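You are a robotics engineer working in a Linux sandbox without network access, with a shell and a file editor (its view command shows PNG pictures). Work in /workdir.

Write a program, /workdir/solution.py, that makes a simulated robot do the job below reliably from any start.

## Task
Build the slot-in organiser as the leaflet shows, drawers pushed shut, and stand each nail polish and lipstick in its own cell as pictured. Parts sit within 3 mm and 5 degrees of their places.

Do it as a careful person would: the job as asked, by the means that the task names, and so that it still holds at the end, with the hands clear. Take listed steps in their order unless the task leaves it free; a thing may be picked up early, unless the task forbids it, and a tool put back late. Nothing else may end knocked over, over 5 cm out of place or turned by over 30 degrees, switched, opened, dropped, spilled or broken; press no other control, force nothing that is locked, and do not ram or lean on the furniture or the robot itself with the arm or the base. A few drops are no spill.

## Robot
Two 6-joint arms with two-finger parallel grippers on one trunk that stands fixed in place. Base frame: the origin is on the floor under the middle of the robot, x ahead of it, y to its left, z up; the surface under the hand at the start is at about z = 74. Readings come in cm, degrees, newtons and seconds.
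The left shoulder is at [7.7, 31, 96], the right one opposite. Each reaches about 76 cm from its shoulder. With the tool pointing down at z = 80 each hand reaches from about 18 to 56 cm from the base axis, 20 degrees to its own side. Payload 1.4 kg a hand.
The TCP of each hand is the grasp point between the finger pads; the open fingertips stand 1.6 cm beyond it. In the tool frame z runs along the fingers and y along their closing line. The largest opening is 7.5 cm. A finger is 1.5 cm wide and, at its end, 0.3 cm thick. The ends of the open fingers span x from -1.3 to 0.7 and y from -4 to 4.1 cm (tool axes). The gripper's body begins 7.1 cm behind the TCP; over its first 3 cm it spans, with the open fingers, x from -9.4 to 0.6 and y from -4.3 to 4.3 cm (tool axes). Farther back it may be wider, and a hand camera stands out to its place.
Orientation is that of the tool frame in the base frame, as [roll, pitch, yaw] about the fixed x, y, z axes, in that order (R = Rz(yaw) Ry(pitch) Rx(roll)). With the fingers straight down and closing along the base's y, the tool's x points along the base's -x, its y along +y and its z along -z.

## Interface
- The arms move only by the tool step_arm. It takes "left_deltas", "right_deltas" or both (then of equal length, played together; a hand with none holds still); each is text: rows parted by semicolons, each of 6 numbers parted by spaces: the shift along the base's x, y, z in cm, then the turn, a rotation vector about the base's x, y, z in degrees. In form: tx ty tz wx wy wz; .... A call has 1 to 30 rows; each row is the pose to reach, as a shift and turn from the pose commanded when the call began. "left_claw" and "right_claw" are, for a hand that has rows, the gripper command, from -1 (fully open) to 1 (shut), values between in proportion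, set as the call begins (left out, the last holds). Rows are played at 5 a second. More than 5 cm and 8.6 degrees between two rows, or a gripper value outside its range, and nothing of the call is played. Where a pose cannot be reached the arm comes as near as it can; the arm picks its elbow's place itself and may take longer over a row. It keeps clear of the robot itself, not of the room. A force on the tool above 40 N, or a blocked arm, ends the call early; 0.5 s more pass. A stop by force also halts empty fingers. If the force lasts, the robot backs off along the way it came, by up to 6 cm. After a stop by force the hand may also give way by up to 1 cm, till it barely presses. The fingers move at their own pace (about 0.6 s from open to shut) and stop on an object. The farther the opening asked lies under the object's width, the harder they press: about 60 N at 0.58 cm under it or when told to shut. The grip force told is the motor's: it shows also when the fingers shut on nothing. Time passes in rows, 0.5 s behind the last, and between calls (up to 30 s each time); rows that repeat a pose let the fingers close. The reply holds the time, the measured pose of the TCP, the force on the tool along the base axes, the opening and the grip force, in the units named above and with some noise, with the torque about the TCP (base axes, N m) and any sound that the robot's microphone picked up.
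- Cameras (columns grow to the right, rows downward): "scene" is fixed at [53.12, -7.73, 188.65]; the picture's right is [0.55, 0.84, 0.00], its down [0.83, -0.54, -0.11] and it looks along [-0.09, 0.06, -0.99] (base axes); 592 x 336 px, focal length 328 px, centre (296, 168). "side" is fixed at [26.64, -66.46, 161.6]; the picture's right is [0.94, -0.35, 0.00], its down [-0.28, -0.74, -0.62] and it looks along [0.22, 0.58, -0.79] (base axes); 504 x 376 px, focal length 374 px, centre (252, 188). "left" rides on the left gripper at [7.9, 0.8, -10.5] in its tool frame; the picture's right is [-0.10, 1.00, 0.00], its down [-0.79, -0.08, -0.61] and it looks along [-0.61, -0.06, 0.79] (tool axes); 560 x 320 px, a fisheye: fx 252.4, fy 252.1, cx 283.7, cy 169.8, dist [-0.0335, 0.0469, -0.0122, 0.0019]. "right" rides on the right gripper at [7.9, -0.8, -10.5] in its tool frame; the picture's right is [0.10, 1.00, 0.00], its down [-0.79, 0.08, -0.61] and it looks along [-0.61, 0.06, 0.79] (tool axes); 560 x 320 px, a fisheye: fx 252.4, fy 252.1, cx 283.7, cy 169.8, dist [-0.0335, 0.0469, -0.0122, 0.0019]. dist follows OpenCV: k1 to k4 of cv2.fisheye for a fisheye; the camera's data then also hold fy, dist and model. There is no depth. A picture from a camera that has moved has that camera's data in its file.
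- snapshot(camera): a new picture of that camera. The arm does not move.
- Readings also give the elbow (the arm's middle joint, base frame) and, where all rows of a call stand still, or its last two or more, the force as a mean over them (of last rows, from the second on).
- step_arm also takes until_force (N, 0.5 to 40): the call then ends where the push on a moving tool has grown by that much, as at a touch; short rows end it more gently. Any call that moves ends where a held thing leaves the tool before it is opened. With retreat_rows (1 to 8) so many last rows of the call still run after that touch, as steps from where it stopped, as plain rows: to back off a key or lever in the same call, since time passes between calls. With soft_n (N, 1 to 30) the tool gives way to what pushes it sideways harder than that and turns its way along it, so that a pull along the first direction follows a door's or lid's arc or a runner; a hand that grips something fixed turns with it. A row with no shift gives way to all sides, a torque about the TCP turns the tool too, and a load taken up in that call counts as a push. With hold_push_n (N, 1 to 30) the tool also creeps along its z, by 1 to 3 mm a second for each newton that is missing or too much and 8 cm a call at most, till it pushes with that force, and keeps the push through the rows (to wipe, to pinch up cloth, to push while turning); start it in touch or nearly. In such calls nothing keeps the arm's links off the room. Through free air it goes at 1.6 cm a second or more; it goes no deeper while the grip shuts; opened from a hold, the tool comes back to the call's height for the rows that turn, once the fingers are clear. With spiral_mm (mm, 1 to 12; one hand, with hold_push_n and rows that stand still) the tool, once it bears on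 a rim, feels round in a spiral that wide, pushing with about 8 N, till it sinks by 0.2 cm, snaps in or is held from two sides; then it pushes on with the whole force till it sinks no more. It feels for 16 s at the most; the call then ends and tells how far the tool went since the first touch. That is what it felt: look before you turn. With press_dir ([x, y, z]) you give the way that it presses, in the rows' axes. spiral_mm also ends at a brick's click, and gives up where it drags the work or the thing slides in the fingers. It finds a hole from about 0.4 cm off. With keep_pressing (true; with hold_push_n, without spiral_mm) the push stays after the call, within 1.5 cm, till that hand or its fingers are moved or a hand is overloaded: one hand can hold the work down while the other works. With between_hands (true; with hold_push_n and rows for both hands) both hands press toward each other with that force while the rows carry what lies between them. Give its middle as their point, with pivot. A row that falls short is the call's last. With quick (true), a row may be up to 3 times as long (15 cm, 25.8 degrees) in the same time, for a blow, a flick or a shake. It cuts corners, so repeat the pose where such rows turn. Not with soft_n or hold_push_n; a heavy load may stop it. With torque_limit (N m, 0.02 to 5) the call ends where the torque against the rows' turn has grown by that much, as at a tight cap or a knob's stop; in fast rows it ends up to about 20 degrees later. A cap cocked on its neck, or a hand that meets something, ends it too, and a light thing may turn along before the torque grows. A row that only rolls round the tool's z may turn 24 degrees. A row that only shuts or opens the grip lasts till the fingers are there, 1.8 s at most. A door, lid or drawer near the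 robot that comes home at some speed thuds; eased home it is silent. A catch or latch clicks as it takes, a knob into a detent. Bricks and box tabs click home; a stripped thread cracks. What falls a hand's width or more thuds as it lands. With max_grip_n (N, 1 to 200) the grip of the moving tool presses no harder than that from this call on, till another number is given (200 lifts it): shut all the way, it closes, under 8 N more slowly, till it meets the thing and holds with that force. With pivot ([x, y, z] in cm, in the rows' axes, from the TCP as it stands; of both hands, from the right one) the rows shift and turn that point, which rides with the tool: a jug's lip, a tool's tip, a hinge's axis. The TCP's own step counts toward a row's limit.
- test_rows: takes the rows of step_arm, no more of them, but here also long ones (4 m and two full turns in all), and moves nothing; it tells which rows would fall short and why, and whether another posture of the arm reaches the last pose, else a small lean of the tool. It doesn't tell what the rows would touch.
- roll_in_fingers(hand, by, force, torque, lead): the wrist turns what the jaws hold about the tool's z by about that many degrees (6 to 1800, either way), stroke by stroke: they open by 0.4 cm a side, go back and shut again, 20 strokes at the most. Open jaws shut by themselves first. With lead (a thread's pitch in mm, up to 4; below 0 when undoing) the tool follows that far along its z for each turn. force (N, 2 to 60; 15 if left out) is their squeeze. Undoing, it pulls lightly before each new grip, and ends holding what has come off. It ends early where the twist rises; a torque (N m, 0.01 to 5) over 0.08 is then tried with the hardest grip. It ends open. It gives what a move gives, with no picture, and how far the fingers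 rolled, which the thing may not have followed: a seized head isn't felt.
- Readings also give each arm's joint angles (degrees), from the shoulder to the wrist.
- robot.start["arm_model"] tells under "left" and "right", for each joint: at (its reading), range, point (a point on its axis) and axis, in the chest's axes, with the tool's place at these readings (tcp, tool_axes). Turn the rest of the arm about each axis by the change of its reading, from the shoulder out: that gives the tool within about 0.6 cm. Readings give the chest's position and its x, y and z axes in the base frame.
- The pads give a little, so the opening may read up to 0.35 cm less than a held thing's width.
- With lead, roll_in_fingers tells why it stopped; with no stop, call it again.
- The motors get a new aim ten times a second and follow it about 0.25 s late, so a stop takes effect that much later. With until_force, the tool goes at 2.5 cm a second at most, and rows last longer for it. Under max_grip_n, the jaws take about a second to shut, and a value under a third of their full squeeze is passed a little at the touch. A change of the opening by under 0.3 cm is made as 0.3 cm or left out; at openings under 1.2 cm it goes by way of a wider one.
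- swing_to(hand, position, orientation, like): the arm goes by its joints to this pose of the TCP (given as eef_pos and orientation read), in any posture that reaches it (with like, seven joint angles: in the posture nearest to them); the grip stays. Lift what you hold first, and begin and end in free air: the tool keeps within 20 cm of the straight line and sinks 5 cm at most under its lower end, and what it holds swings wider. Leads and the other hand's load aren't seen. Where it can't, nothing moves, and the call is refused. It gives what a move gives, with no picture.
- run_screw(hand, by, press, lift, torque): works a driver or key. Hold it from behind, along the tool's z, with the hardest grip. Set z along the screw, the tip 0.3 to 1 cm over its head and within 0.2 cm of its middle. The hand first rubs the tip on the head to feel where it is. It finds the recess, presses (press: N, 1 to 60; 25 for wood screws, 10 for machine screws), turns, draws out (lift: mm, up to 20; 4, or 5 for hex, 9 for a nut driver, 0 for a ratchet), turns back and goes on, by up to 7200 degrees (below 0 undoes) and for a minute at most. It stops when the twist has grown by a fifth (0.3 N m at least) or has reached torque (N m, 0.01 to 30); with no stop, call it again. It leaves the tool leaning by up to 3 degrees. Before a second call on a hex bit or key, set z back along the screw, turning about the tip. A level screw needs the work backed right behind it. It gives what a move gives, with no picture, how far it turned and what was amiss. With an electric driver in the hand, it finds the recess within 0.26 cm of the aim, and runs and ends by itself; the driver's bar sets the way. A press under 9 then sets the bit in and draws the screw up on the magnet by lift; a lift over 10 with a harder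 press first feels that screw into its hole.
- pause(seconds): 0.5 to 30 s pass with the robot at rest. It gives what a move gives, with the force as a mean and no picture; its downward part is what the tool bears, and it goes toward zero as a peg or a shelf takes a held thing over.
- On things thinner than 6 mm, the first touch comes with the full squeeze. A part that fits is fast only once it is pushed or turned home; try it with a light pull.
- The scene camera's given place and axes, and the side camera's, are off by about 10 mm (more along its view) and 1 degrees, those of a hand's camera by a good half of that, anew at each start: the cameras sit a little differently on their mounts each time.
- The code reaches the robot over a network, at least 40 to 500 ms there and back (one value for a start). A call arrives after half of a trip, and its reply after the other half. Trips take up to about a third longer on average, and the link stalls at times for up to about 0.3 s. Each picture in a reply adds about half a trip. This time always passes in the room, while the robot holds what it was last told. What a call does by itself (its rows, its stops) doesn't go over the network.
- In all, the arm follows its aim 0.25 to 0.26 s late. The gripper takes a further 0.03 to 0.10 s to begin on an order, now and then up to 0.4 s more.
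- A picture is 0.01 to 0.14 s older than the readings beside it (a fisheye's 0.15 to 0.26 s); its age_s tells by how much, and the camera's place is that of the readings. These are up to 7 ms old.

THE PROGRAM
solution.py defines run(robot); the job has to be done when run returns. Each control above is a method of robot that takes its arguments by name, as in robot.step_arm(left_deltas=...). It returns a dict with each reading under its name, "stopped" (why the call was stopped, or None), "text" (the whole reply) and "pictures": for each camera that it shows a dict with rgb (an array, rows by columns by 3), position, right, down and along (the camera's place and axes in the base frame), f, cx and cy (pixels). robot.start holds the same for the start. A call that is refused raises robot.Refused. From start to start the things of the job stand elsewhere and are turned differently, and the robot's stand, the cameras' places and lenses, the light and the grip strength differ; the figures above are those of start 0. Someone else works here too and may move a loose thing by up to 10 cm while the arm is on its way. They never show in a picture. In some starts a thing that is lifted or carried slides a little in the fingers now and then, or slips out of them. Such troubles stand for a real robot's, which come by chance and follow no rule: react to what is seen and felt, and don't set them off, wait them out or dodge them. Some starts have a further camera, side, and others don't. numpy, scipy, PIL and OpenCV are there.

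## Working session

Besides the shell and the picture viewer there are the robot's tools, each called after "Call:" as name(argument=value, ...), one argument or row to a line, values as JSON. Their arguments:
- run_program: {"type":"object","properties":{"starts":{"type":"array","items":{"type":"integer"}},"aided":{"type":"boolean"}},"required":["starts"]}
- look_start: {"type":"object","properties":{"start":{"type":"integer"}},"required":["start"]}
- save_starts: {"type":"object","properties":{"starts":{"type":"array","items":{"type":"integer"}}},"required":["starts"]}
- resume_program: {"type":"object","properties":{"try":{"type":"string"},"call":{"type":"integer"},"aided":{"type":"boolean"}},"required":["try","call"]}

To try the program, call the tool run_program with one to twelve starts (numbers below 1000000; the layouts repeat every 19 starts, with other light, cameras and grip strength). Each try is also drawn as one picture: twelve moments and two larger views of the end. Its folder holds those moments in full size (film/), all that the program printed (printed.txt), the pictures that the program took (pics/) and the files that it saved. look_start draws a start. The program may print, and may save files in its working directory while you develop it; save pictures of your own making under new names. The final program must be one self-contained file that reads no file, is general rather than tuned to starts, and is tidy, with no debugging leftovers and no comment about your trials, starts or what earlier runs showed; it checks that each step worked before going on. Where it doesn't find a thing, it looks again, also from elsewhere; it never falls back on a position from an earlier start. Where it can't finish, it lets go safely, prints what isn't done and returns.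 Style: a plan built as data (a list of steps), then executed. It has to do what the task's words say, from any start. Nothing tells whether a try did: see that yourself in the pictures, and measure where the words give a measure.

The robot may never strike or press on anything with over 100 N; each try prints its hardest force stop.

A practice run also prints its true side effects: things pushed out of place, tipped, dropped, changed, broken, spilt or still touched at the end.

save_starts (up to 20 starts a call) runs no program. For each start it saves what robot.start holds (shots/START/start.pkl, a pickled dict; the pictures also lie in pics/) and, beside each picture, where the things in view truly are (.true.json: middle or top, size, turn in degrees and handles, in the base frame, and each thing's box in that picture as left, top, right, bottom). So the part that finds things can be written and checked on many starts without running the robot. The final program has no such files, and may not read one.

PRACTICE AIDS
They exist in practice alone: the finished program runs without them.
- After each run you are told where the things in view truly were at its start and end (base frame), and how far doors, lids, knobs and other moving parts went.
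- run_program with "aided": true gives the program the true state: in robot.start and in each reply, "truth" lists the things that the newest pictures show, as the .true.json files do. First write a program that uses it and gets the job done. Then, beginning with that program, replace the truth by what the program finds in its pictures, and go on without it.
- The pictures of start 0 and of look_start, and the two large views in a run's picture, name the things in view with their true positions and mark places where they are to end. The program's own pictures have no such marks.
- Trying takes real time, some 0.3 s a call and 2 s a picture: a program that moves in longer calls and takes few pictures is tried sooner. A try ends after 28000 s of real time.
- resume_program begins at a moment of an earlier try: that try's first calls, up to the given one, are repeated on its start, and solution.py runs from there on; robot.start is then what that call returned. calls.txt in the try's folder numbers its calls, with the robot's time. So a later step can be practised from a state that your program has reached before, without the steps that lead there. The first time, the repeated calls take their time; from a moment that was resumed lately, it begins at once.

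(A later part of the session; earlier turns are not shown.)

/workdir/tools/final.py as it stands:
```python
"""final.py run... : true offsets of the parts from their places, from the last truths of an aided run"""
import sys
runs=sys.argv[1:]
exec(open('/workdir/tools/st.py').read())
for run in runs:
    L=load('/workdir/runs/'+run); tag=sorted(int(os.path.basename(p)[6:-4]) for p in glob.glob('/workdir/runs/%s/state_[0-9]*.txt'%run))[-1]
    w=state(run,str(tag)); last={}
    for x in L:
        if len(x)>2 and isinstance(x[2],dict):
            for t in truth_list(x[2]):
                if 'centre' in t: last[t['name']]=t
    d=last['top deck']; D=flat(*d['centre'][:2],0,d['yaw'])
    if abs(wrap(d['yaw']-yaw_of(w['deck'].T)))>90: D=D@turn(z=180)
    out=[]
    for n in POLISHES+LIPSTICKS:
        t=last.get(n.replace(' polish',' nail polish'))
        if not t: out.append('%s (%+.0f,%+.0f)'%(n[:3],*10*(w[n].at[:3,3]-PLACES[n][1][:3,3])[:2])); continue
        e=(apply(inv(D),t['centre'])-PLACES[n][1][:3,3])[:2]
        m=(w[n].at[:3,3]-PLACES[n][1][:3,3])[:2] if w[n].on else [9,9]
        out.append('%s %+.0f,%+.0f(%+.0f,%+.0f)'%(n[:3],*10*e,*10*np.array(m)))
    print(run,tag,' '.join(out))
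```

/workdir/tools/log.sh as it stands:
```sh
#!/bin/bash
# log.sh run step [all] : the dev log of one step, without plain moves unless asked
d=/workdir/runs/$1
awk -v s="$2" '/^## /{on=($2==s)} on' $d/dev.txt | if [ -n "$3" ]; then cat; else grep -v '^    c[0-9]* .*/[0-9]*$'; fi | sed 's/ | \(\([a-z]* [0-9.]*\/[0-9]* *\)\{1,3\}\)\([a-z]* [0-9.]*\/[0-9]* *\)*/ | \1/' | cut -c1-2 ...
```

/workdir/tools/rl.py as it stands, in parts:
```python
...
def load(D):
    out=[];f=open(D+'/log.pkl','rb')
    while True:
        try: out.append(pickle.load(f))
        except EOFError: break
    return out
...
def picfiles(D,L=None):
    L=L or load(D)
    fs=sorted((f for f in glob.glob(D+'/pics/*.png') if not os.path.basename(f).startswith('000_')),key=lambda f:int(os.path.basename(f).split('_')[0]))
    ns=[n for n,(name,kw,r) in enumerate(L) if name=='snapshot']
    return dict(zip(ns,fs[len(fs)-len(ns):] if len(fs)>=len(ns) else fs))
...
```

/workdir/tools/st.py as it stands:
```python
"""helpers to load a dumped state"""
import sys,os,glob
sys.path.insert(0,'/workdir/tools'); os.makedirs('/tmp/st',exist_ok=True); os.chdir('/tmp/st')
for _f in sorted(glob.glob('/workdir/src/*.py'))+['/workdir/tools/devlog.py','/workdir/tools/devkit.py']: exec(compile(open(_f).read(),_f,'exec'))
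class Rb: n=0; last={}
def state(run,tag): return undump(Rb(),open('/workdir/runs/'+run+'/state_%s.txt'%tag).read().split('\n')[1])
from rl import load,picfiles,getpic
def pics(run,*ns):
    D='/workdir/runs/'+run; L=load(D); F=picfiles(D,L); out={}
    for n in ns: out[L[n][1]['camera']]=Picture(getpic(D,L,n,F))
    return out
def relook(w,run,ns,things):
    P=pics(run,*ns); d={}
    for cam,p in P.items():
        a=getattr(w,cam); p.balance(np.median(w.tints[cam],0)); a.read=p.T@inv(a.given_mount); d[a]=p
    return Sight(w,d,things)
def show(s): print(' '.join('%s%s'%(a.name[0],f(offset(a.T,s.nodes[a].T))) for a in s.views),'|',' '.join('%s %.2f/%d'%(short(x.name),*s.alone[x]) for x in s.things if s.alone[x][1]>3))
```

View /workdir/runs/029_start41/film.png

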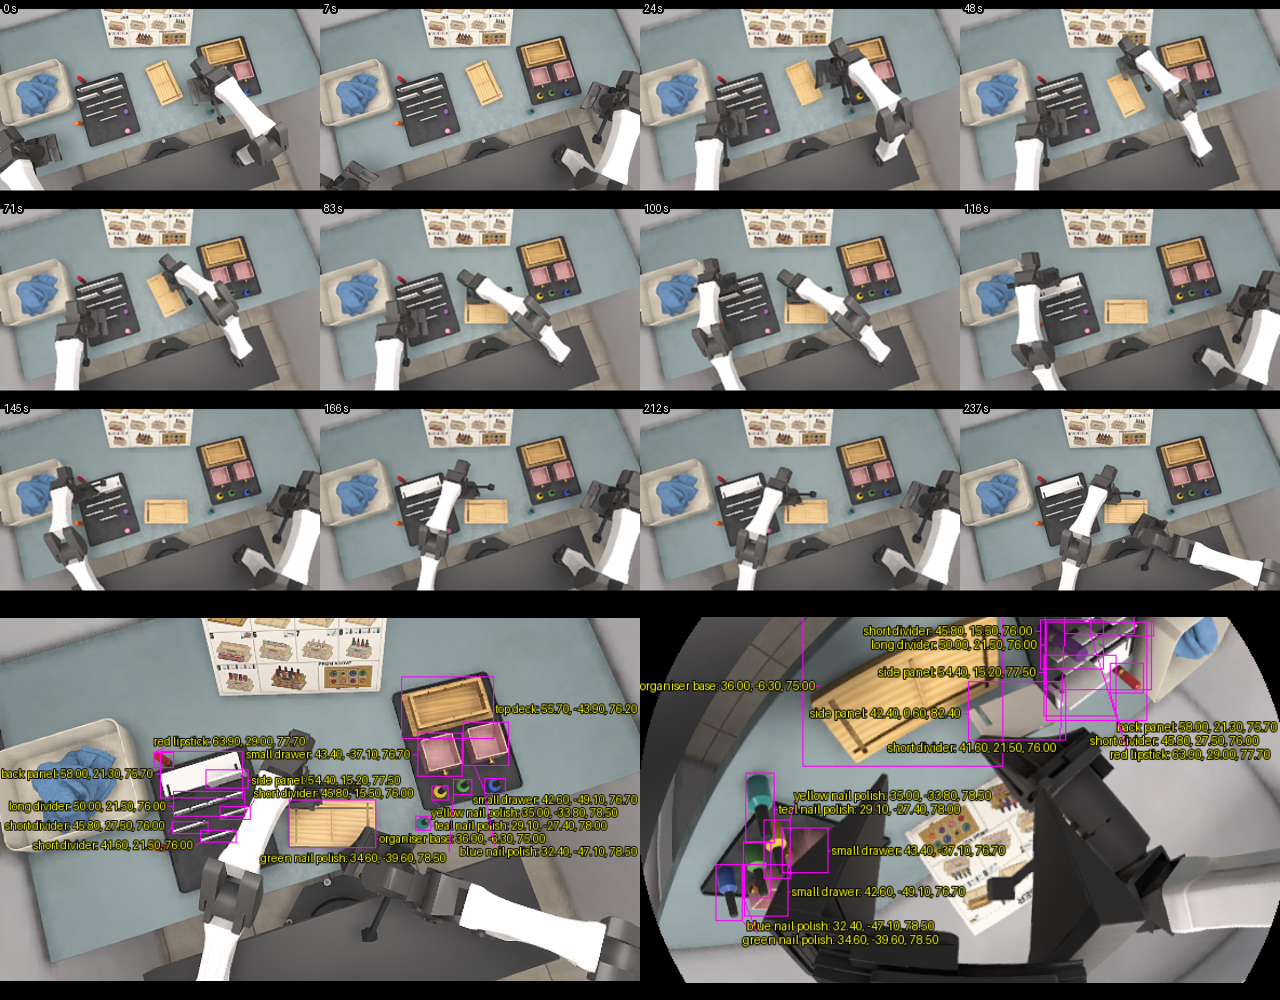

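```bash
cd /workdir; tools/log.sh 029_start48 6 all | sed -n '1,45p' | cut -c1-170; echo; tools/log.sh 029_start44 21 all | cut -c1-170 | sed -n '8,40p'
```

```text
## 6 fit_in right side 0
    c111 t258 l n20 at[53.4 30.4 86.7] off[0.05 0.01 0.13 0.1 -0.1 -0.0] F[1 1 0] w1.81/0
  L112 0.2s l[-0.06 0.01 -0.13 -0.9 0.5 0.1] | rigsid 0.90/51 rac 0.88/48 londiv 0.95/58 
     truth rigsid err[-0.23 0.16 -0.05] yaw -88.7/-89 tilt 9.0/9
    c113 t260 l n2 at[53.4 30.4 86.5] off[0.01 0.01 -0.07 -0.1 0.0 -0.0] F[0 0 1] w3.01/0
    c114 t263 l n10 at[53.4 29.4 82.8] off[-0.02 -0.03 0.08 0.1 -0.2 0.3] F[-0 0 0] w3.01/0
  L115 0.2s l[0.13 0.01 -0.04 -0.1 0.1 -0.1] | rigsid 0.86/55 rac 0.88/47 londiv 0.89/81 
     truth rigsid err[-0.21 0.09 -0.05] yaw -88.8/-89 tilt 8.9/9
    c116 t266 l n10 at[53.5 28.1 80.0] off[0.07 0.12 0.04 -0.1 -0.0 -0.1] F[2 0 0] w3.01/0
    c117 t268 l n4 at[53.5 28.0 79.9] off[0.06 0.03 0.03 0.0 -0.0 -0.2] F[-1 0 2] w0.51/52
    c118 t270 l n8 at[53.3 28.0 81.6] off[-0.07 0.04 -0.13 0.1 0.1 -0.2] F[1 -0 -1] w0.50/52
    c119 t276 r n22 at[20.9 -42.6 103.1] off[-0.06 -0.03 0.03 -0.1 -0.2 -0.0] F[1 0 -0] w7.50/0
    c120 t279 l n23 at[51.0 17.9 88.5] off[0.00 0.00 0.00 0.0 0.0 0.0] F[-1 -0 0] w0.00/39 stopped in row 7 (left hand): the held thing left the tool; the commanded pose 
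FAILED stopped in row 7 (left hand): the held thing left the tool; the commanded pose is now the measured one
== f6_0 call 120 cpu 30
## 6 fit_in right side 1
    c121 t280 l n2 at[51.0 18.0 88.6] off[-0.01 0.04 0.01 0.0 0.0 0.0] F[1 -0 0] w1.20/0
    c122 t282 l n9 at[50.9 17.9 90.6] off[-0.06 0.01 -0.01 0.0 0.2 -0.2] F[-0 -0 -1] w1.20/0
  L123 0.2s l[0.14 0.07 -0.03 -0.2 0.2 0.2] | rigsid 0.09/54 bacpan 0.99/49 lefsid 0.98/66 
     truth rigsid err[-0.61 -2.16 0.90] yaw -60.8/-88 tilt 0.0/90 bacpan err[-0.07 0.02 -0.03] yaw -89.1/90 tilt 0.3/0
    c124 t286 l n10 at[45.0 17.5 93.6] off[0.02 0.08 0.11 -0.2 -0.4 0.2] F[1 -0 0] w1.20/0
    c125 t288 l n2 at[45.0 17.5 93.6] off[0.01 0.10 0.11 0.1 -0.6 0.2] F[0 0 -0] w7.40/0
  find right side 0.83 [49.8 17.4 74.0] yaw 86 tilt 0
  L126 0.0s l[-0.15 -0.02 -0.04 0.1 -0.2 -0.0] | rigsid 0.15/64
     truth rigsid err[0.53 -0.28 0.90] yaw -63.4/-88 tilt 0.0/90
  L126w 0.1s l[-1.05 0.18 -0.24 -0.1 -1.4 0.3] | rigsid 0.12/68
     truth rigsid err[0.50 -1.57 0.90] yaw -62.3/-88 tilt 0.0/90
  L126 0.0s l[-0.05 0.14 0.02 -0.2 -0.0 -0.1] | rigsid 0.29/64
     truth rigsid err[-3.81 -0.43 0.90] yaw -94.6/-88 tilt 0.0/90
  L126w 0.1s l[0.02 1.13 0.24 -1.4 0.1 -0.4] | rigsid 0.32/63
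     truth rigsid err[-2.59 -0.84 0.90] yaw -94.1/-88 tilt 0.0/90
    c127 t291 l n9 at[41.4 19.1 90.2] off[0.12 -0.10 0.22 0.0 -0.6 0.1] F[0 -0 0] w7.40/0
  find right side 0.89 [49.1 18.2 74.5] yaw 65 tilt 0
  L128 0.0s l[-0.20 -0.01 -0.04 -0.1 -0.3 -0.1] | rigsid 0.10/76
     truth rigsid err[0.34 -0.73 0.90] yaw -64.5/-88 tilt 0.0/90
  L128w 0.1s l[-1.40 0.21 -0.42 -1.3 -2.4 0.1] | rigsid 0.14/76
     truth rigsid err[0.53 -1.43 0.90] yaw -63.1/-88 tilt 0.0/90
  L128 0.0s l[-0.02 0.04 -0.06 -0.0 -0.0 -0.0] | rigsid 0.27/78
     truth rigsid err[-2.24 0.25 1.40] yaw -115.1/-88 tilt 0.0/90
  L128w 0.1s l[-0.89 1.19 0.33 -2.2 -1.6 2.1] | rigsid 0.30/84
     truth rigsid err[-3.50 0.53 1.40] yaw -112.0/-88 tilt 0.0/90
    c129 t295 l n11 at[48.5 14.7 90.0] off[-0.01 -0.08 0.07 0.1 -0.1 -0.0] F[-1 1 0] w7.40/0
  find right side 0.80 [49.2 17.6 74.0] yaw 89 tilt 0
  L130 0.0s l[-0.11 0.09 -0.05 -0.0 -0.2 -0.0] | rigsid 0.10/72
     truth rigsid err[-0.42 -0.80 0.90] yaw -62.3/-88 tilt 0.0/90

  L666 0.1s l[0.04 0.03 0.02 -0.1 0.0 0.0] | redlip 0.93/74 pinlip 0.99/41
     truth redlip err[-0.50 0.48 -0.01] yaw -60.1/-141 tilt 0.1/0 pinlip err[3.51 -5.64 0.00] yaw 119.8/-141 tilt 0.0/0
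    c667 t1258 l n10 at[42.8 56.0 80.7] off[0.11 -0.02 0.01 -0.0 0.0 0.2] F[1 -0 0] w3.95/0
    c668 t1260 l n4 at[42.8 56.0 80.7] off[0.08 -0.03 0.01 -0.1 0.1 -0.2] F[-0 -0 1] w2.10/55
    c669 t1262 l n8 at[42.7 56.0 82.4] off[-0.07 0.01 -0.13 0.1 0.1 0.0] F[0 0 -2] w2.10/55
    c670 t1267 l n28 at[44.0 12.2 99.7] off[0.00 0.00 0.00 0.0 0.0 0.0] F[1 0 -0] w0.00/37 heard: thud stopped in row 20 (left hand): the held thing left the tool; the co
FAILED stopped in row 20 (left hand): the held thing left the tool; the commanded pose is now the measured one
== f21_0 call 670 cpu 88
## 21 fit_in red lipstick 1
    c671 t1268 l n2 at[44.0 12.3 99.8] off[0.00 0.07 0.05 0.2 -0.0 0.0] F[0 -1 0] w1.20/0
    c672 t1271 l n9 at[44.0 12.2 101.9] off[-0.03 -0.02 0.07 -0.1 0.1 0.2] F[0 -1 1] w1.20/0
  L673 0.2s l[-0.04 -0.16 -0.09 0.1 0.8 0.4] | teapol 0.93/36 yelpol 0.91/41 londiv 0.93/60 
     truth teapol err[-0.08 0.37 -0.06] yaw 43.4/-43 tilt 0.7/0 yelpol err[-0.09 0.34 0.02] yaw -77.2/18 tilt 0.6/0
    c674 t1274 l n9 at[38.0 15.0 94.1] off[0.08 -0.06 0.03 0.1 -0.6 -0.4] F[0 -0 1] w1.20/0
    c675 t1275 l n2 at[38.0 15.0 94.1] off[0.02 -0.13 0.01 -0.0 -0.4 -0.3] F[0 0 0] w7.41/0
  find red lipstick 1.79 [55.9 8.1 75.1] yaw 90 tilt 90
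  L676 0.0s l[0.20 0.45 0.27 -0.7 0.5 -0.3] | redlip 0.26/33
     truth redlip err[-6.86 -0.55 1.81] yaw 16.9/174 tilt 0.0/103
  L676w 0.1s l[1.01 1.81 0.78 -2.8 1.0 -0.5] | redlip 0.37/39
     truth redlip err[-9.60 0.56 1.80] yaw 16.9/174 tilt 0.0/103
  L676 0.0s l[-0.02 0.02 0.04 0.0 0.1 -0.1] | redlip 0.88/28
     truth redlip err[0.43 0.15 -0.81] yaw 90.5/174 tilt 90.0/103
  facing red lipstick 90 -0.40
  facing red lipstick -90 0.47
FAILED no free place for the red lipstick
== f21_1 call 676 cpu 97
## 21 fit_in red lipstick 2
  L677 0.2s l[-0.09 0.08 0.14 0.4 -0.2 0.1] | teapol 0.85/46 dec 0.91/177 londiv 0.88/59 
     truth teapol err[-0.07 0.37 -0.06] yaw 43.4/-43 tilt 0.7/0 dec err[-0.06 0.27 0.11] yaw -92.0/-92 tilt 0.7/0
FAILED no free place for the red lipstick
== f21_2 call 677 cpu 105
## 21 fit_in red lipstick 3
  L678 0.2s l[-0.01 0.01 0.02 0.0 -0.0 0.0] | teapol 0.87/46 dec 0.91/175 londiv 0.91/59 
```

```bash
cd /workdir; ls runs/029_start48/ runs/029_start48/film | head -40; cat tools/mont.py
```

```text
runs/029_start48/:
L0006.jpg
L0008.jpg
L0010.jpg
L0012.jpg
L0014.jpg
L0016.jpg
L0019.jpg
L0026.jpg
L0028.jpg
L0030.jpg
L0037.jpg
L0039.jpg
L0042.jpg
L0049.jpg
L0052.jpg
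L0054.jpg
L0062.jpg
L0065.jpg
L0073.jpg
L0078.jpg
L0080.jpg
L0083.jpg
L0091.jpg
L0094.jpg
L0105.jpg
L0110.jpg
L0112.jpg
L0115.jpg
L0123.jpg
L0126.jpg
L0126w.jpg
L0128.jpg
L0128w.jpg
L0130.jpg
L0130w.jpg
L0134.jpg
L0134w.jpg
L0135.jpg
L0136.jpg
import sys,cv2,numpy as np
# usage: mont.py out scale cols rot files...
out,sc,cols,rot=sys.argv[1],float(sys.argv[2]),int(sys.argv[3]),int(sys.argv[4])
ims=[]
for f in sys.argv[5:]:
    im=cv2.imread(f)
    if im is None: continue
    if rot: im=im[::-1,::-1].copy()
    im=cv2.resize(im,None,fx=sc,fy=sc,interpolation=cv2.INTER_CUBIC if sc>1 else cv2.INTER_AREA)
    cv2.putText(im,f.split('/')[-1][:-4],(5,18),0,0.55,(0,255,255),2)
    ims.append(im)
H=max(i.shape[0] for i in ims);W=max(i.shape[1] for i in ims)
ims=[np.pad(i,((0,H-i.shape[0]),(0,W-i.shape[1]),(0,0))) for i in ims]
while len(ims)%cols: ims.append(ims[0]*0)
cv2.imwrite(out,np.vstack([np.hstack(ims[i:i+cols]) for i in range(0,len(ims),cols)]))
```

```bash
cd /workdir; ls runs/029_start48/pics | tail -12;  ls runs/029_start41/pics | sed -n '30,44p'; ls runs/029_start44/pics | tail -8
```

```text
157_left.json
157_left.png
159_left.json
159_left.png
162_scene.json
162_scene.png
164_right.json
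164_right.png
165_right.json
165_right.png
166_right.json
166_right.png
040_right.png
043_left.json
043_left.png
047_left.json
047_left.png
049_left.json
049_left.png
060_left.json
060_left.png
063_left.json
063_left.png
067_left.json
067_left.png
071_left.json
071_left.png
729_left.json
729_left.png
732_left.json
732_left.png
733_left.json
733_left.png
734_left.json
734_left.png
```

```bash
cd /workdir; cat tools/rl.py; python3 - <<'EOF'
import sys; sys.path.insert(0,'/workdir/tools')
from rl import *
out=[]
for run,ns in (('029_start41',(44,47)),('029_start48',(126,128)),('029_start44',(676,677))):
    D='/workdir/runs/'+run; L=load(D); F=picfiles(D,L)
    for n in ns: out.append(F[n] if isinstance(F[n],str) else F[n])
print(out)
EOF
```

```text
import pickle,cv2,json,numpy as np
def load(D):
    out=[];f=open(D+'/log.pkl','rb')
    while True:
        try: out.append(pickle.load(f))
        except EOFError: break
    return out
def picdata(D,n,cam):
    d=json.load(open(f'{D}/pics/{n:03d}_{cam}.json')); d['rgb']=cv2.imread(f'{D}/pics/{n:03d}_{cam}.png')[:,:,::-1]
    return d
def plot(series,out,W=1500,h=170):
    ims=[]
    cols=[(200,0,0),(0,0,220),(0,150,0),(0,140,200),(150,0,150)]
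    for name,ys in series:
        im=np.full((h,W,3),255,np.uint8); lo=min(np.nanmin(y) for y in ys); hi=max(np.nanmax(y) for y in ys)+1e-9
        if lo<0<hi: cv2.line(im,(0,int(h-8-(0-lo)/(hi-lo)*(h-16))),(W,int(h-8-(0-lo)/(hi-lo)*(h-16))),(200,200,200))
        for y,c in zip(ys,cols):
            pts=np.c_[np.linspace(60,W-10,len(y)),h-8-(np.array(y)-lo)/(hi-lo)*(h-16)].astype(np.int32)
            cv2.polylines(im,[pts],False,c,1,cv2.LINE_AA)
            for p in pts: cv2.circle(im,tuple(int(x) for x in p),2,c,-1)
        cv2.putText(im,'%.2f'%hi,(2,14),0,.45,(0,0,0));cv2.putText(im,'%.2f'%lo,(2,h-4),0,.45,(0,0,0));cv2.putText(im,name,(2,h//2),0,.5,(0,0,0)); im[-1]=0
        ims.append(im)
    cv2.imwrite(out,np.vstack(ims))
import glob,os
def picfiles(D,L=None):
    L=L or load(D)
    fs=sorted((f for f in glob.glob(D+'/pics/*.png') if not os.path.basename(f).startswith('000_')),key=lambda f:int(os.path.basename(f).split('_')[0]))
    ns=[n for n,(name,kw,r) in enumerate(L) if name=='snapshot']
    return dict(zip(ns,fs[len(fs)-len(ns):] if len(fs)>=len(ns) else fs))
def getpic(D,L,n,files=None):
    files=files or picfiles(D,L)
    cam=L[n][1]['camera']; d=dict(L[n][2]['pictures'][cam]); d['rgb']=cv2.imread(files[n])[:,:,::-1]
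    return d
def reading(L,n):
    while 'time_s' not in L[n][2]: n-=1
    return L[n][2]
['/workdir/runs/029_start41/pics/060_left.png', '/workdir/runs/029_start41/pics/063_left.png', '/workdir/runs/029_start48/pics/155_left.png', '/workdir/runs/029_start48/pics/157_left.png', '/workdir/runs/029_start44/pics/732_left.png', '/workdir/runs/029_start44/pics/733_left.png']
```

```bash
cd /workdir; python3 tools/mont.py v/a.png 1.2 2 1 runs/029_start41/pics/060_left.png runs/029_start41/pics/063_left.png runs/029_start48/pics/155_left.png runs/029_start48/pics/157_left.png runs/029_start44/pics/732_left.png runs/029_start48/pics/162_scene.png
```

```text
(no output)
```

View /workdir/v/a.png

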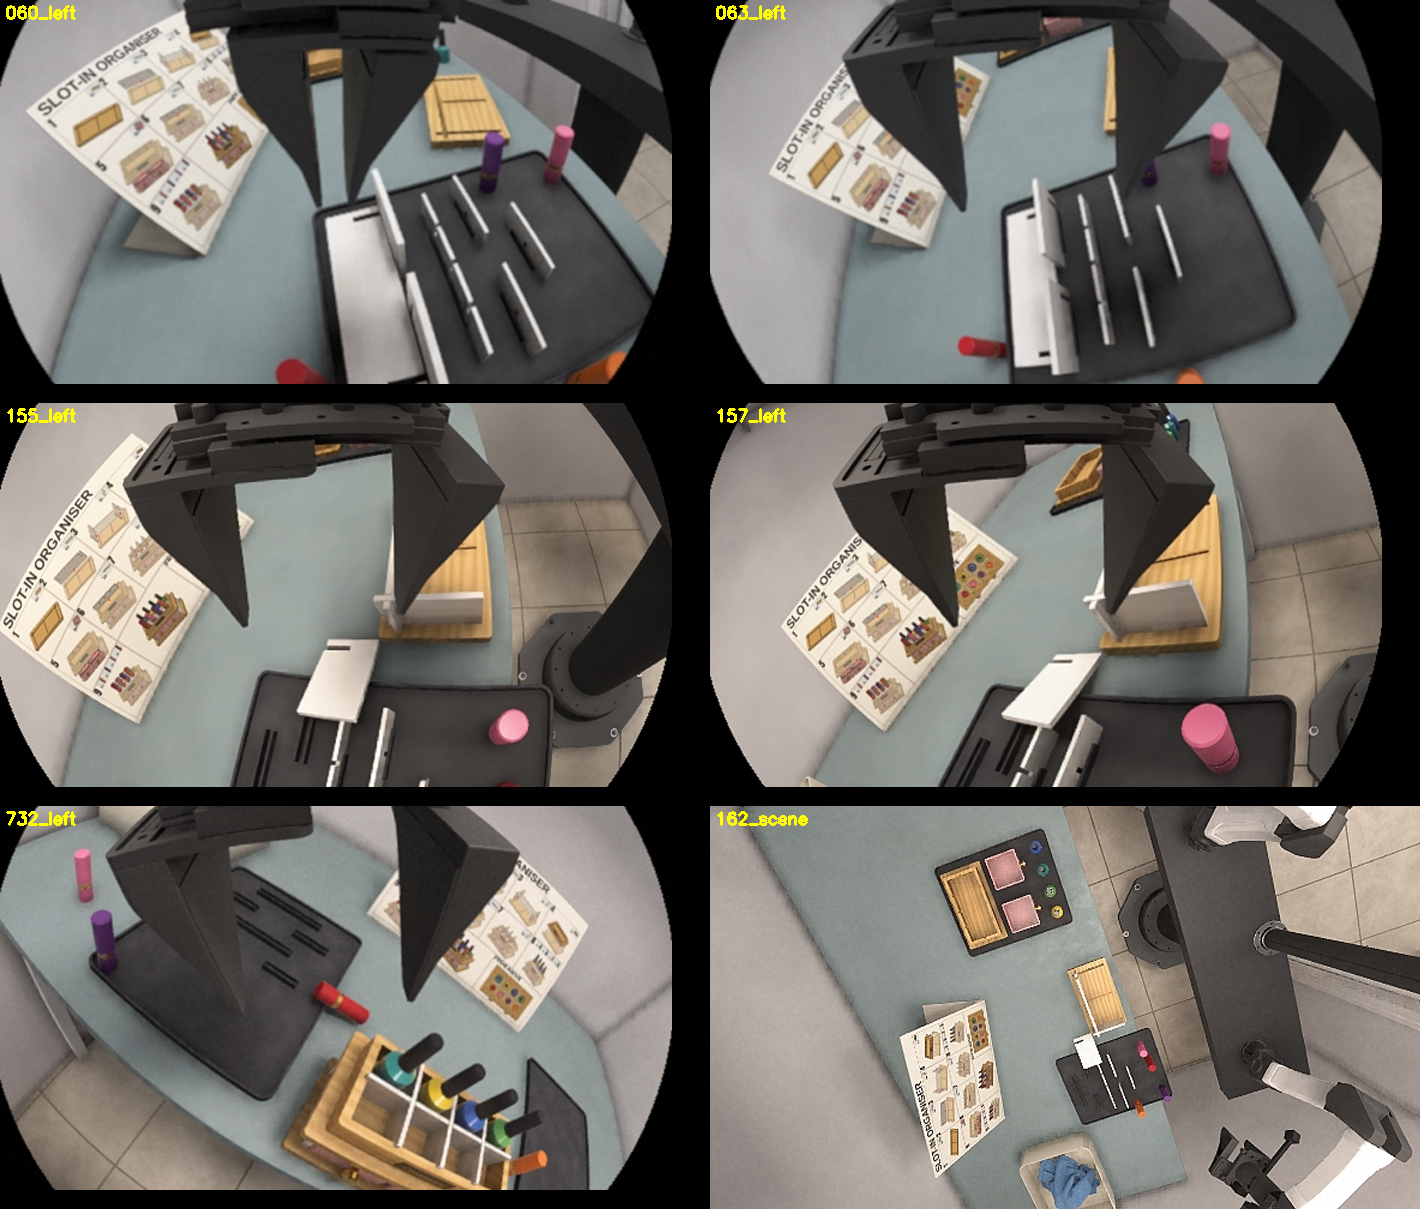

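```bash
cd /workdir; tools/log.sh 029_start45 23 | cut -c1-190 | sed -n '1,42p'; python3 tools/final.py 029_start{38,39,40,43,44,45,46,47,49}
```

```text
## 23 fit_in purple lipstick 0
  L655 0.1s l[-0.07 -0.36 -0.19 0.9 -0.1 -0.3] | purlip 0.87/63 rac 0.99/26
     truth purlip err[1.34 45.70 -7.20] yaw -75.0/81 tilt 0.0/0
  L658 0.1s l[-0.03 -0.05 0.00 -0.0 0.2 -0.0] | purlip 0.91/78 rac 0.99/27
     truth purlip err[1.35 45.73 -7.21] yaw -75.0/81 tilt 0.0/0
  L666 0.5s l[0.07 0.01 0.09 0.3 -0.2 -0.3] r[-0.02 0.04 -0.20 0.6 0.2 -0.4] | purlip 0.66/89 dec 0.91/304 middiv 0.90/30 grip[-0.41 0.01 0.12 -0.1 -0.5 0.0]
     truth purlip err[-4.99 -6.96 9.20] yaw -31.4/81 tilt 1.0/0 dec err[-0.10 0.33 -0.05] yaw -121.0/-121 tilt 0.3/0
  L669 0.4s l[0.04 -0.06 -0.01 0.0 0.1 0.0] r[-0.02 -0.03 0.01 -0.0 0.0 -0.0] | purlip 0.63/81 dec 0.87/453 middiv 0.84/28 grip[-0.02 -0.00 0.02 -0.0 -0.3 0.0]
     truth purlip err[-4.60 -7.13 3.49] yaw -31.2/81 tilt 0.2/0 dec err[-0.08 0.34 -0.05] yaw -121.0/-121 tilt 0.3/0
  L672 0.4s l[-0.00 -0.06 0.00 0.0 0.0 0.1] r[-0.02 -0.01 0.01 0.0 -0.0 -0.0] | purlip 0.66/81 dec 0.89/454 londiv 0.84/65 grip[0.03 0.01 0.01 0.1 -0.5 -0.0]
     truth purlip err[-4.41 -7.08 3.83] yaw -31.1/81 tilt 0.2/0 dec err[-0.05 0.37 -0.05] yaw -120.9/-121 tilt 0.3/0
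   stroke spot [-0.14 0.10 0.87] want [0.00 0.00 0.70] rot [0.2 -0.1 -0.1] want [0.0 0.0 0.0]
   stroke spot [0.00 -0.14 -0.12] want [0.00 0.00 0.00] rot [-0.6 -0.2 -0.2] want [0.0 0.0 0.0]
  L676 0.4s l[-0.03 0.07 -0.03 -0.1 -0.1 -0.0] r[0.01 0.01 -0.01 -0.1 0.1 0.0] | purlip 0.37/59 dec 0.87/468 londiv 0.80/58 grip[-0.15 0.02 -0.01 0.1 -0.6 -0.0]
     truth purlip err[-4.48 -6.81 0.09] yaw -31.1/81 tilt 0.2/0 dec err[-0.10 0.33 -0.05] yaw -121.0/-121 tilt 0.3/0
  L676w 0.5s l[-0.05 0.11 -0.02 -0.1 -0.2 -0.0] r[-0.00 -0.06 0.03 -0.1 0.1 0.1] | purlip 0.51/61 dec 0.87/468 londiv 0.80/58 grip[-1.00 0.04 -0.39 0.5 12.1 -0.0]
     truth purlip err[-4.47 -6.77 -0.38] yaw -31.1/81 tilt 12.8/0 dec err[-0.05 0.35 -0.05] yaw -121.0/-121 tilt 0.3/0
FAILED the purple lipstick is not where it was
== f23_0 call 678 cpu 88
## 23 fit_in purple lipstick 1
  L682 0.5s l[-0.03 -0.01 0.06 0.1 -0.0 0.1] r[-0.01 0.01 0.02 -0.0 -0.0 -0.1] | purlip 0.68/84 dec 0.92/399 londiv 0.93/81 grip[0.02 -0.02 -0.14 -0.2 0.2 -0.0]
     truth purlip err[-4.14 -7.34 5.34] yaw -16.2/81 tilt 2.2/0 dec err[-0.13 0.27 -0.04] yaw -121.1/-121 tilt 0.3/0
  L685 0.4s l[-0.01 0.01 -0.00 -0.1 -0.1 -0.0] r[-0.00 0.00 0.00 0.0 0.0 0.0] | purlip 0.68/80 dec 0.89/480 londiv 0.91/68 grip[0.06 -0.03 -0.02 -0.3 0.1 -0.0]
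     truth purlip err[-4.30 -7.13 3.84] yaw -16.0/81 tilt 0.6/0 dec err[-0.13 0.25 -0.04] yaw -121.1/-121 tilt 0.3/0
   stroke spot [-0.04 0.04 0.56] want [0.00 0.00 0.70] rot [-0.0 -0.2 0.2] want [0.0 0.0 0.0]
   stroke spot [-0.13 -0.31 -0.14] want [0.00 0.00 0.00] rot [-0.5 0.2 0.2] want [0.0 0.0 0.0]
  L689 0.5s l[0.00 0.03 -0.04 -0.0 -0.1 -0.0] r[0.01 -0.01 -0.01 -0.0 0.0 0.0] | purlip 0.35/56 dec 0.88/457 londiv 0.87/57 grip[0.07 -0.04 0.00 -0.2 0.1 -0.0]
     truth purlip err[-4.52 -6.95 0.08] yaw -15.9/81 tilt 0.9/0 dec err[-0.13 0.23 -0.05] yaw -121.0/-121 tilt 0.3/0
  L689w 0.6s l[0.01 0.04 -0.05 -0.1 -0.1 -0.0] r[0.01 -0.00 -0.02 -0.0 0.0 0.1] | purlip 0.36/54 dec 0.88/460 londiv 0.89/58 grip[0.00 -0.05 1.42 -0.5 2.1 0.0]
     truth purlip err[-4.45 -6.95 1.50] yaw -15.9/81 tilt 2.9/0 dec err[-0.14 0.24 -0.04] yaw -121.1/-121 tilt 0.3/0
FAILED the purple lipstick is not where it was
== f23_1 call 691 cpu 90
## 23 fit_in purple lipstick 2
  L696 0.5s l[0.08 -0.14 0.04 -0.1 0.1 0.0] r[-0.02 -0.04 0.11 -0.2 0.2 0.1] | purlip 0.63/81 dec 0.87/420 londiv 0.76/78 grip[-0.02 0.04 -0.12 0.5 -0.2 0.0]
     truth purlip err[-4.50 -7.28 4.96] yaw -31.1/81 tilt 0.4/0 dec err[-0.05 0.31 -0.03] yaw -121.0/-121 tilt 0.2/0
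  L699 0.4s l[-0.01 -0.01 0.01 -0.0 0.1 0.0] r[-0.03 -0.01 0.00 -0.1 0.1 -0.0] | purlip 0.67/80 dec 0.87/468 londiv 0.82/64 grip[0.00 0.00 -0.02 0.1 0.3 -0.0]
     truth purlip err[-4.35 -7.20 3.89] yaw -31.1/81 tilt 0.7/0 dec err[-0.06 0.31 -0.03] yaw -121.0/-121 tilt 0.2/0
   stroke spot [0.03 0.03 0.69] want [0.00 0.00 0.70] rot [0.1 -0.0 -0.1] want [0.0 0.0 0.0]
   stroke spot [-0.07 -0.44 -0.16] want [0.00 0.00 0.00] rot [-0.8 0.1 -0.3] want [0.0 0.0 0.0]
  L703 0.4s l[-0.03 0.08 -0.07 0.0 -0.0 -0.0] r[0.02 -0.01 -0.01 -0.1 0.1 0.0] | purlip 0.38/56 dec 0.87/472 londiv 0.79/49 grip[-0.25 0.03 -0.01 0.0 -0.7 0.0]
     truth purlip err[-4.87 -6.67 0.09] yaw -31.2/81 tilt 0.2/0 dec err[-0.11 0.25 -0.04] yaw -121.0/-121 tilt 0.2/0
  L703w 0.5s l[-0.05 0.13 -0.07 0.0 -0.0 -0.1] r[-0.04 -0.07 0.03 -0.2 0.2 -0.0] | purlip 0.63/53 dec 0.87/470 londiv 0.78/49 grip[-0.86 -0.01 -0.47 0.4 12.0 -0.0]
029_start38 26 tea +1,-1(+1,-0) yel -0,-1(-1,-2) blu +1,-0(+1,-1) gre -1,-0(-2,-1) red +0,+2(-1,+2) pin (-1,+0) pur (-1,-1) ora (-2,-1)
029_start39 26 tea -0,-4(+0,-3) yel +1,+2(+2,+2) blu -1,-1(-1,-1) gre +1,+1(+1,-1) red -0,-1(-0,-2) pin (-0,-2) pur (-1,-0) ora (-2,-1)
029_start40 26 tea +0,+1(+1,+1) yel +0,-3(+0,-3) blu +1,-1(+1,-1) gre +1,-0(+1,-0) red +1,-1(+1,-0) pin (+0,-2) pur (-0,-1) ora (-2,-2)
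029_start43 26 tea -3,-0(-3,+1) yel -1,+1(-0,+1) blu -3,-3(-3,-3) gre +2,+0(+2,-1) red +0,-3(-0,-2) pin (+2,-2) pur (+3,-1) ora (-0,-1)
029_start44 21 tea -0,-1(-1,-1) yel +2,-0(+2,-0) blu +2,-1(+2,-1) gre +3,-1(+2,-2) red -61,+151(+90,+90) pin (+481,+521) pur (+388,+389) ora (+392,-181)
029_start45 23 tea -1,+1(-1,+1) yel -0,-1(+0,-2) blu -2,-1(-2,-3) gre -2,-1(-1,-2) red +2,-1(+1,-3) pin (+0,-2) pur (+457,+438) ora (+468,-242)
029_start46 26 tea -1,+2(-1,+1) yel -1,-3(-1,-2) blu +0,-0(+1,+0) gre +1,-1(+1,-1) red -1,+0(-0,-1) pin (-1,-0) pur (-2,-1) ora (+1,+1)
029_start47 26 tea +0,-1(+0,+0) yel -1,-2(-1,-1) blu -2,-2(-3,-2) gre +0,-0(+0,-1) red -1,-2(-0,-2) pin (+2,+0) pur (-1,-0) ora (-1,-2)
029_start49 26 tea +3,-0(+2,+1) yel -1,-0(-1,-1) blu +2,+1(+2,+0) gre -0,-1(-1,-1) red +4,-3(+4,-3) pin (+1,-0) pur (+0,+2) ora (-0,-1)
```

```bash
cd /workdir; tools/log.sh 029_start38 24 | cut -c1-150 | grep -v truth | sed -n '1,60p'; python3 tools/mont.py v/a.png 1 1 0 runs/029_start45/L0676.jpg runs/029_start45/L0689.jpg; python3 -c "
import cv2;print(cv2.imread('/workdir/v/a.png').shape)"
```

```text
## 24 fit_in orange lipstick 0
  L650 0.1s l[0.42 0.06 0.09 0.4 -0.7 0.4] | oralip 1.00/32 rac 1.00/65 dec 0.85/24 
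  L653 0.1s l[-0.10 -0.05 -0.00 0.0 0.2 0.1] | oralip 1.00/49 rac 1.00/70 dec 0.99/47 
  L661 0.5s l[-0.08 -0.00 0.01 0.2 -0.6 0.1] r[-0.24 -0.12 -0.19 0.5 -0.7 -0.1] | oralip 0.98/67 dec 0.92/298 londiv 0.93/80 grip[-0.33 0.00 0.02 -0.1
  L664 0.4s l[0.14 -0.05 0.00 -0.1 0.0 0.0] r[0.06 -0.05 0.00 -0.1 -0.0 -0.1] | oralip 0.99/60 dec 0.88/260 londiv 0.95/83 grip[0.01 0.00 -0.02 -0.0 -
  L667 0.4s l[-0.00 0.01 0.02 -0.0 0.0 -0.0] r[-0.01 -0.03 0.01 -0.1 0.0 0.0] | oralip 0.98/61 dec 0.87/263 londiv 0.95/84 grip[-0.00 0.00 0.02 0.0 -0
   stroke spot [0.03 0.01 0.82] want [0.00 0.00 0.70] rot [-0.1 -0.2 0.3] want [0.0 0.0 0.0]
   stroke spot [0.01 -0.05 0.12] want [0.00 0.00 0.00] rot [-0.3 0.1 0.0] want [0.0 0.0 0.0]
  L671 0.4s l[-0.04 -0.02 -0.04 0.1 0.1 0.1] r[-0.01 -0.01 0.03 0.1 0.0 -0.1] | oralip 0.96/55 dec 0.84/232 londiv 0.95/92 grip[0.04 -0.00 0.01 0.0 0.
   stroke spot [0.13 0.09 0.79] want [0.00 0.00 0.70] rot [-0.0 -0.0 0.1] want [0.0 0.0 0.0]
   stroke spot [0.06 -0.20 0.05] want [0.00 0.00 0.00] rot [-0.6 -0.0 0.0] want [0.0 0.0 0.0]
  L675 0.4s l[-0.06 0.03 -0.01 -0.0 -0.0 0.1] r[-0.01 0.01 0.02 0.0 -0.0 -0.0] | oralip 0.96/56 dec 0.89/230 londiv 0.97/92 grip[0.01 0.00 0.01 0.1 0.
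   stroke spot [-0.07 -0.12 0.35] want [0.00 0.00 0.70] rot [-0.5 0.1 -0.1] want [0.0 0.0 0.0]
   stroke spot [-0.05 -0.18 -0.01] want [0.00 0.00 0.00] rot [-0.8 0.0 -0.2] want [0.0 0.0 0.0]
  L679 0.4s l[-0.01 -0.01 -0.00 0.0 0.0 0.0] r[-0.02 -0.00 0.02 0.0 0.0 -0.0] | oralip 0.96/56 dec 0.87/234 londiv 0.95/96 grip[-0.00 0.00 0.01 -0.0 -
   misfit 0.66 [-0.16 -0.17 0.01 -0.6 -0.5 -0.1]
  L684 0.4s l[0.06 0.03 0.06 -0.0 -0.0 -0.1] r[0.01 0.04 -0.02 -0.0 0.0 0.1] | oralip 0.91/68 dec 0.85/262 londiv 0.94/82 
   misfit 1.40 [-0.36 -0.23 0.01 0.0 -0.1 -0.1]
  L687 0.3s l[-0.19 -0.03 0.18 0.2 0.6 0.3] | oralip 0.91/32 dec 0.87/188 londiv 0.92/58 
   misfit 1.22 [-0.32 -0.26 0.01 0.0 -0.1 -0.1]
  L689 0.3s l[0.05 -0.03 0.08 -0.1 0.2 0.1] | oralip 0.94/31 dec 0.82/183 middiv 0.97/18 
   misfit 1.47 [-0.38 -0.27 0.00 0.0 -0.1 -0.1]
FAILED the orange lipstick does not sit in its place
== f24_0 call 689 cpu 89
## 24 fit_in orange lipstick 1
  L690 0.2s l[-0.06 -0.07 0.03 -0.4 0.4 -0.4] | pinlip 0.66/44 yelpol 0.87/44 redlip 0.66/57 
  L691 0.0s r[0.00 0.00 0.00 0.0 0.0 0.0] | 
  L691w 0.0s r[0.00 0.00 0.00 0.0 0.0 0.0] | 
  L694 0.2s l[0.15 -0.01 -0.05 0.3 -0.4 0.4] | oralip 0.84/36 dec 0.95/246 rigdiv 0.99/44 
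  L697 0.2s l[-0.11 -0.03 -0.02 -0.1 0.1 0.1] | oralip 0.93/48 dec 0.88/206 rigdiv 1.00/52 
  L704 0.4s l[0.13 0.03 -0.01 -0.1 -0.0 -0.3] r[0.27 0.11 -0.13 0.2 0.6 0.2] | oralip 0.93/62 dec 0.86/280 middiv 0.98/50 grip[0.11 0.08 0.11 0.6 -0.2
  L707 0.4s l[-0.01 -0.03 0.03 -0.0 -0.0 -0.0] r[-0.02 -0.04 -0.04 -0.0 0.1 -0.0] | oralip 0.98/61 dec 0.84/265 londiv 0.94/87 grip[0.00 -0.01 0.00 -0
  L710 0.4s l[-0.02 0.01 -0.01 -0.0 -0.0 -0.0] r[0.01 0.02 -0.02 -0.0 -0.0 0.0] | oralip 0.97/61 dec 0.87/256 londiv 0.94/89 grip[-0.01 -0.01 0.01 -0.
   stroke spot [-0.06 -0.16 0.34] want [0.00 0.00 0.70] rot [-0.0 0.1 0.1] want [0.0 0.0 0.0]
   stroke spot [0.03 -0.18 0.04] want [0.00 0.00 0.00] rot [-0.2 0.1 0.0] want [0.0 0.0 0.0]
  L714 0.4s l[0.04 -0.00 -0.04 0.1 0.1 0.0] r[0.03 0.02 -0.00 0.1 0.0 -0.0] | oralip 0.97/56 dec 0.86/255 londiv 0.94/96 grip[0.03 -0.01 0.00 -0.0 -0.
   stroke spot [-0.02 -0.14 0.54] want [0.00 0.00 0.70] rot [-0.2 0.2 0.0] want [0.0 0.0 0.0]
   stroke spot [0.10 -0.25 0.07] want [0.00 0.00 0.00] rot [-0.1 -0.0 -0.0] want [0.0 0.0 0.0]
  L718 0.4s l[-0.01 0.00 -0.00 0.1 -0.0 0.0] r[0.00 0.01 -0.01 0.1 -0.0 -0.0] | oralip 0.96/55 dec 0.85/252 londiv 0.95/96 grip[0.02 -0.01 0.01 -0.0 0
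   stroke spot [0.05 -0.14 0.60] want [0.00 0.00 0.70] rot [-0.1 0.0 0.1] want [0.0 0.0 0.0]
   stroke spot [0.01 -0.34 0.02] want [0.00 0.00 0.00] rot [-0.6 0.2 -0.0] want [0.0 0.0 0.0]
  L722 0.4s l[-0.10 0.03 -0.02 -0.0 -0.1 0.1] r[-0.01 -0.00 0.00 0.0 -0.1 -0.1] | oralip 0.98/54 dec 0.84/252 londiv 0.95/98 grip[-0.00 -0.02 0.01 -0.
   misfit 0.74 [0.17 -0.19 -0.02 -0.7 -0.2 -0.2]
  L727 0.5s l[0.06 0.00 0.06 -0.1 0.0 -0.1] r[0.01 0.00 -0.01 -0.0 0.1 0.1] | oralip 0.95/66 dec 0.80/298 londiv 0.96/77 
   misfit 1.51 [0.12 -0.39 0.01 0.0 -0.0 -0.2]
  L730 0.2s l[-0.12 -0.03 0.14 0.2 0.5 0.2] | oralip 0.91/32 dec 0.87/183 middiv 0.95/21 
   misfit 1.58 [0.12 -0.41 0.01 0.0 -0.0 -0.2]
  L732 0.3s l[0.02 -0.03 0.06 -0.2 0.1 0.1] | oralip 0.95/26 dec 0.81/177 londiv 0.95/53 
   misfit 1.76 [0.09 -0.46 0.00 0.0 -0.0 -0.2]
FAILED the orange lipstick does not sit in its place
== f24_1 call 732 cpu 95
## 24 fit_in orange lipstick 2
  L733 0.2s l[-0.08 -0.07 0.07 -0.5 0.4 -0.6] | pinlip 0.72/42 redlip 0.72/51 yelpol 0.91/43 
  L734 0.0s r[0.00 0.00 0.00 0.0 0.0 0.0] | 
  L734w 0.0s r[0.00 0.00 0.00 0.0 0.0 0.0] | 
  L737 0.3s r[-0.13 0.05 -0.17 -0.9 0.4 0.2] | oralip 0.90/47 dec 0.79/218 rigdiv 0.44/20 
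  L740 0.3s r[0.05 0.04 0.06 0.1 -0.1 -0.1] | oralip 0.94/62 dec 0.82/238 rigdiv 0.54/24 
  L747 0.5s r[-0.01 0.03 -0.03 0.1 -0.1 -0.1] l[-0.16 0.03 -0.21 0.0 -0.1 0.1] | oralip 1.00/70 dec 0.81/373 middiv 0.80/12 grip[-0.10 0.01 0.05 0.3 -
  L750 0.4s r[0.01 -0.01 -0.01 0.0 0.0 0.0] l[0.00 -0.02 -0.02 -0.0 0.0 -0.0] | oralip 0.99/69 dec 0.84/358 middiv 0.90/10 grip[-0.00 0.01 0.01 0.1 0.
   stroke spot [0.05 -0.12 0.68] want [0.00 0.00 0.70] rot [-0.1 0.1 -0.0] want [0.0 0.0 0.0]
(2560, 1120, 3)
```

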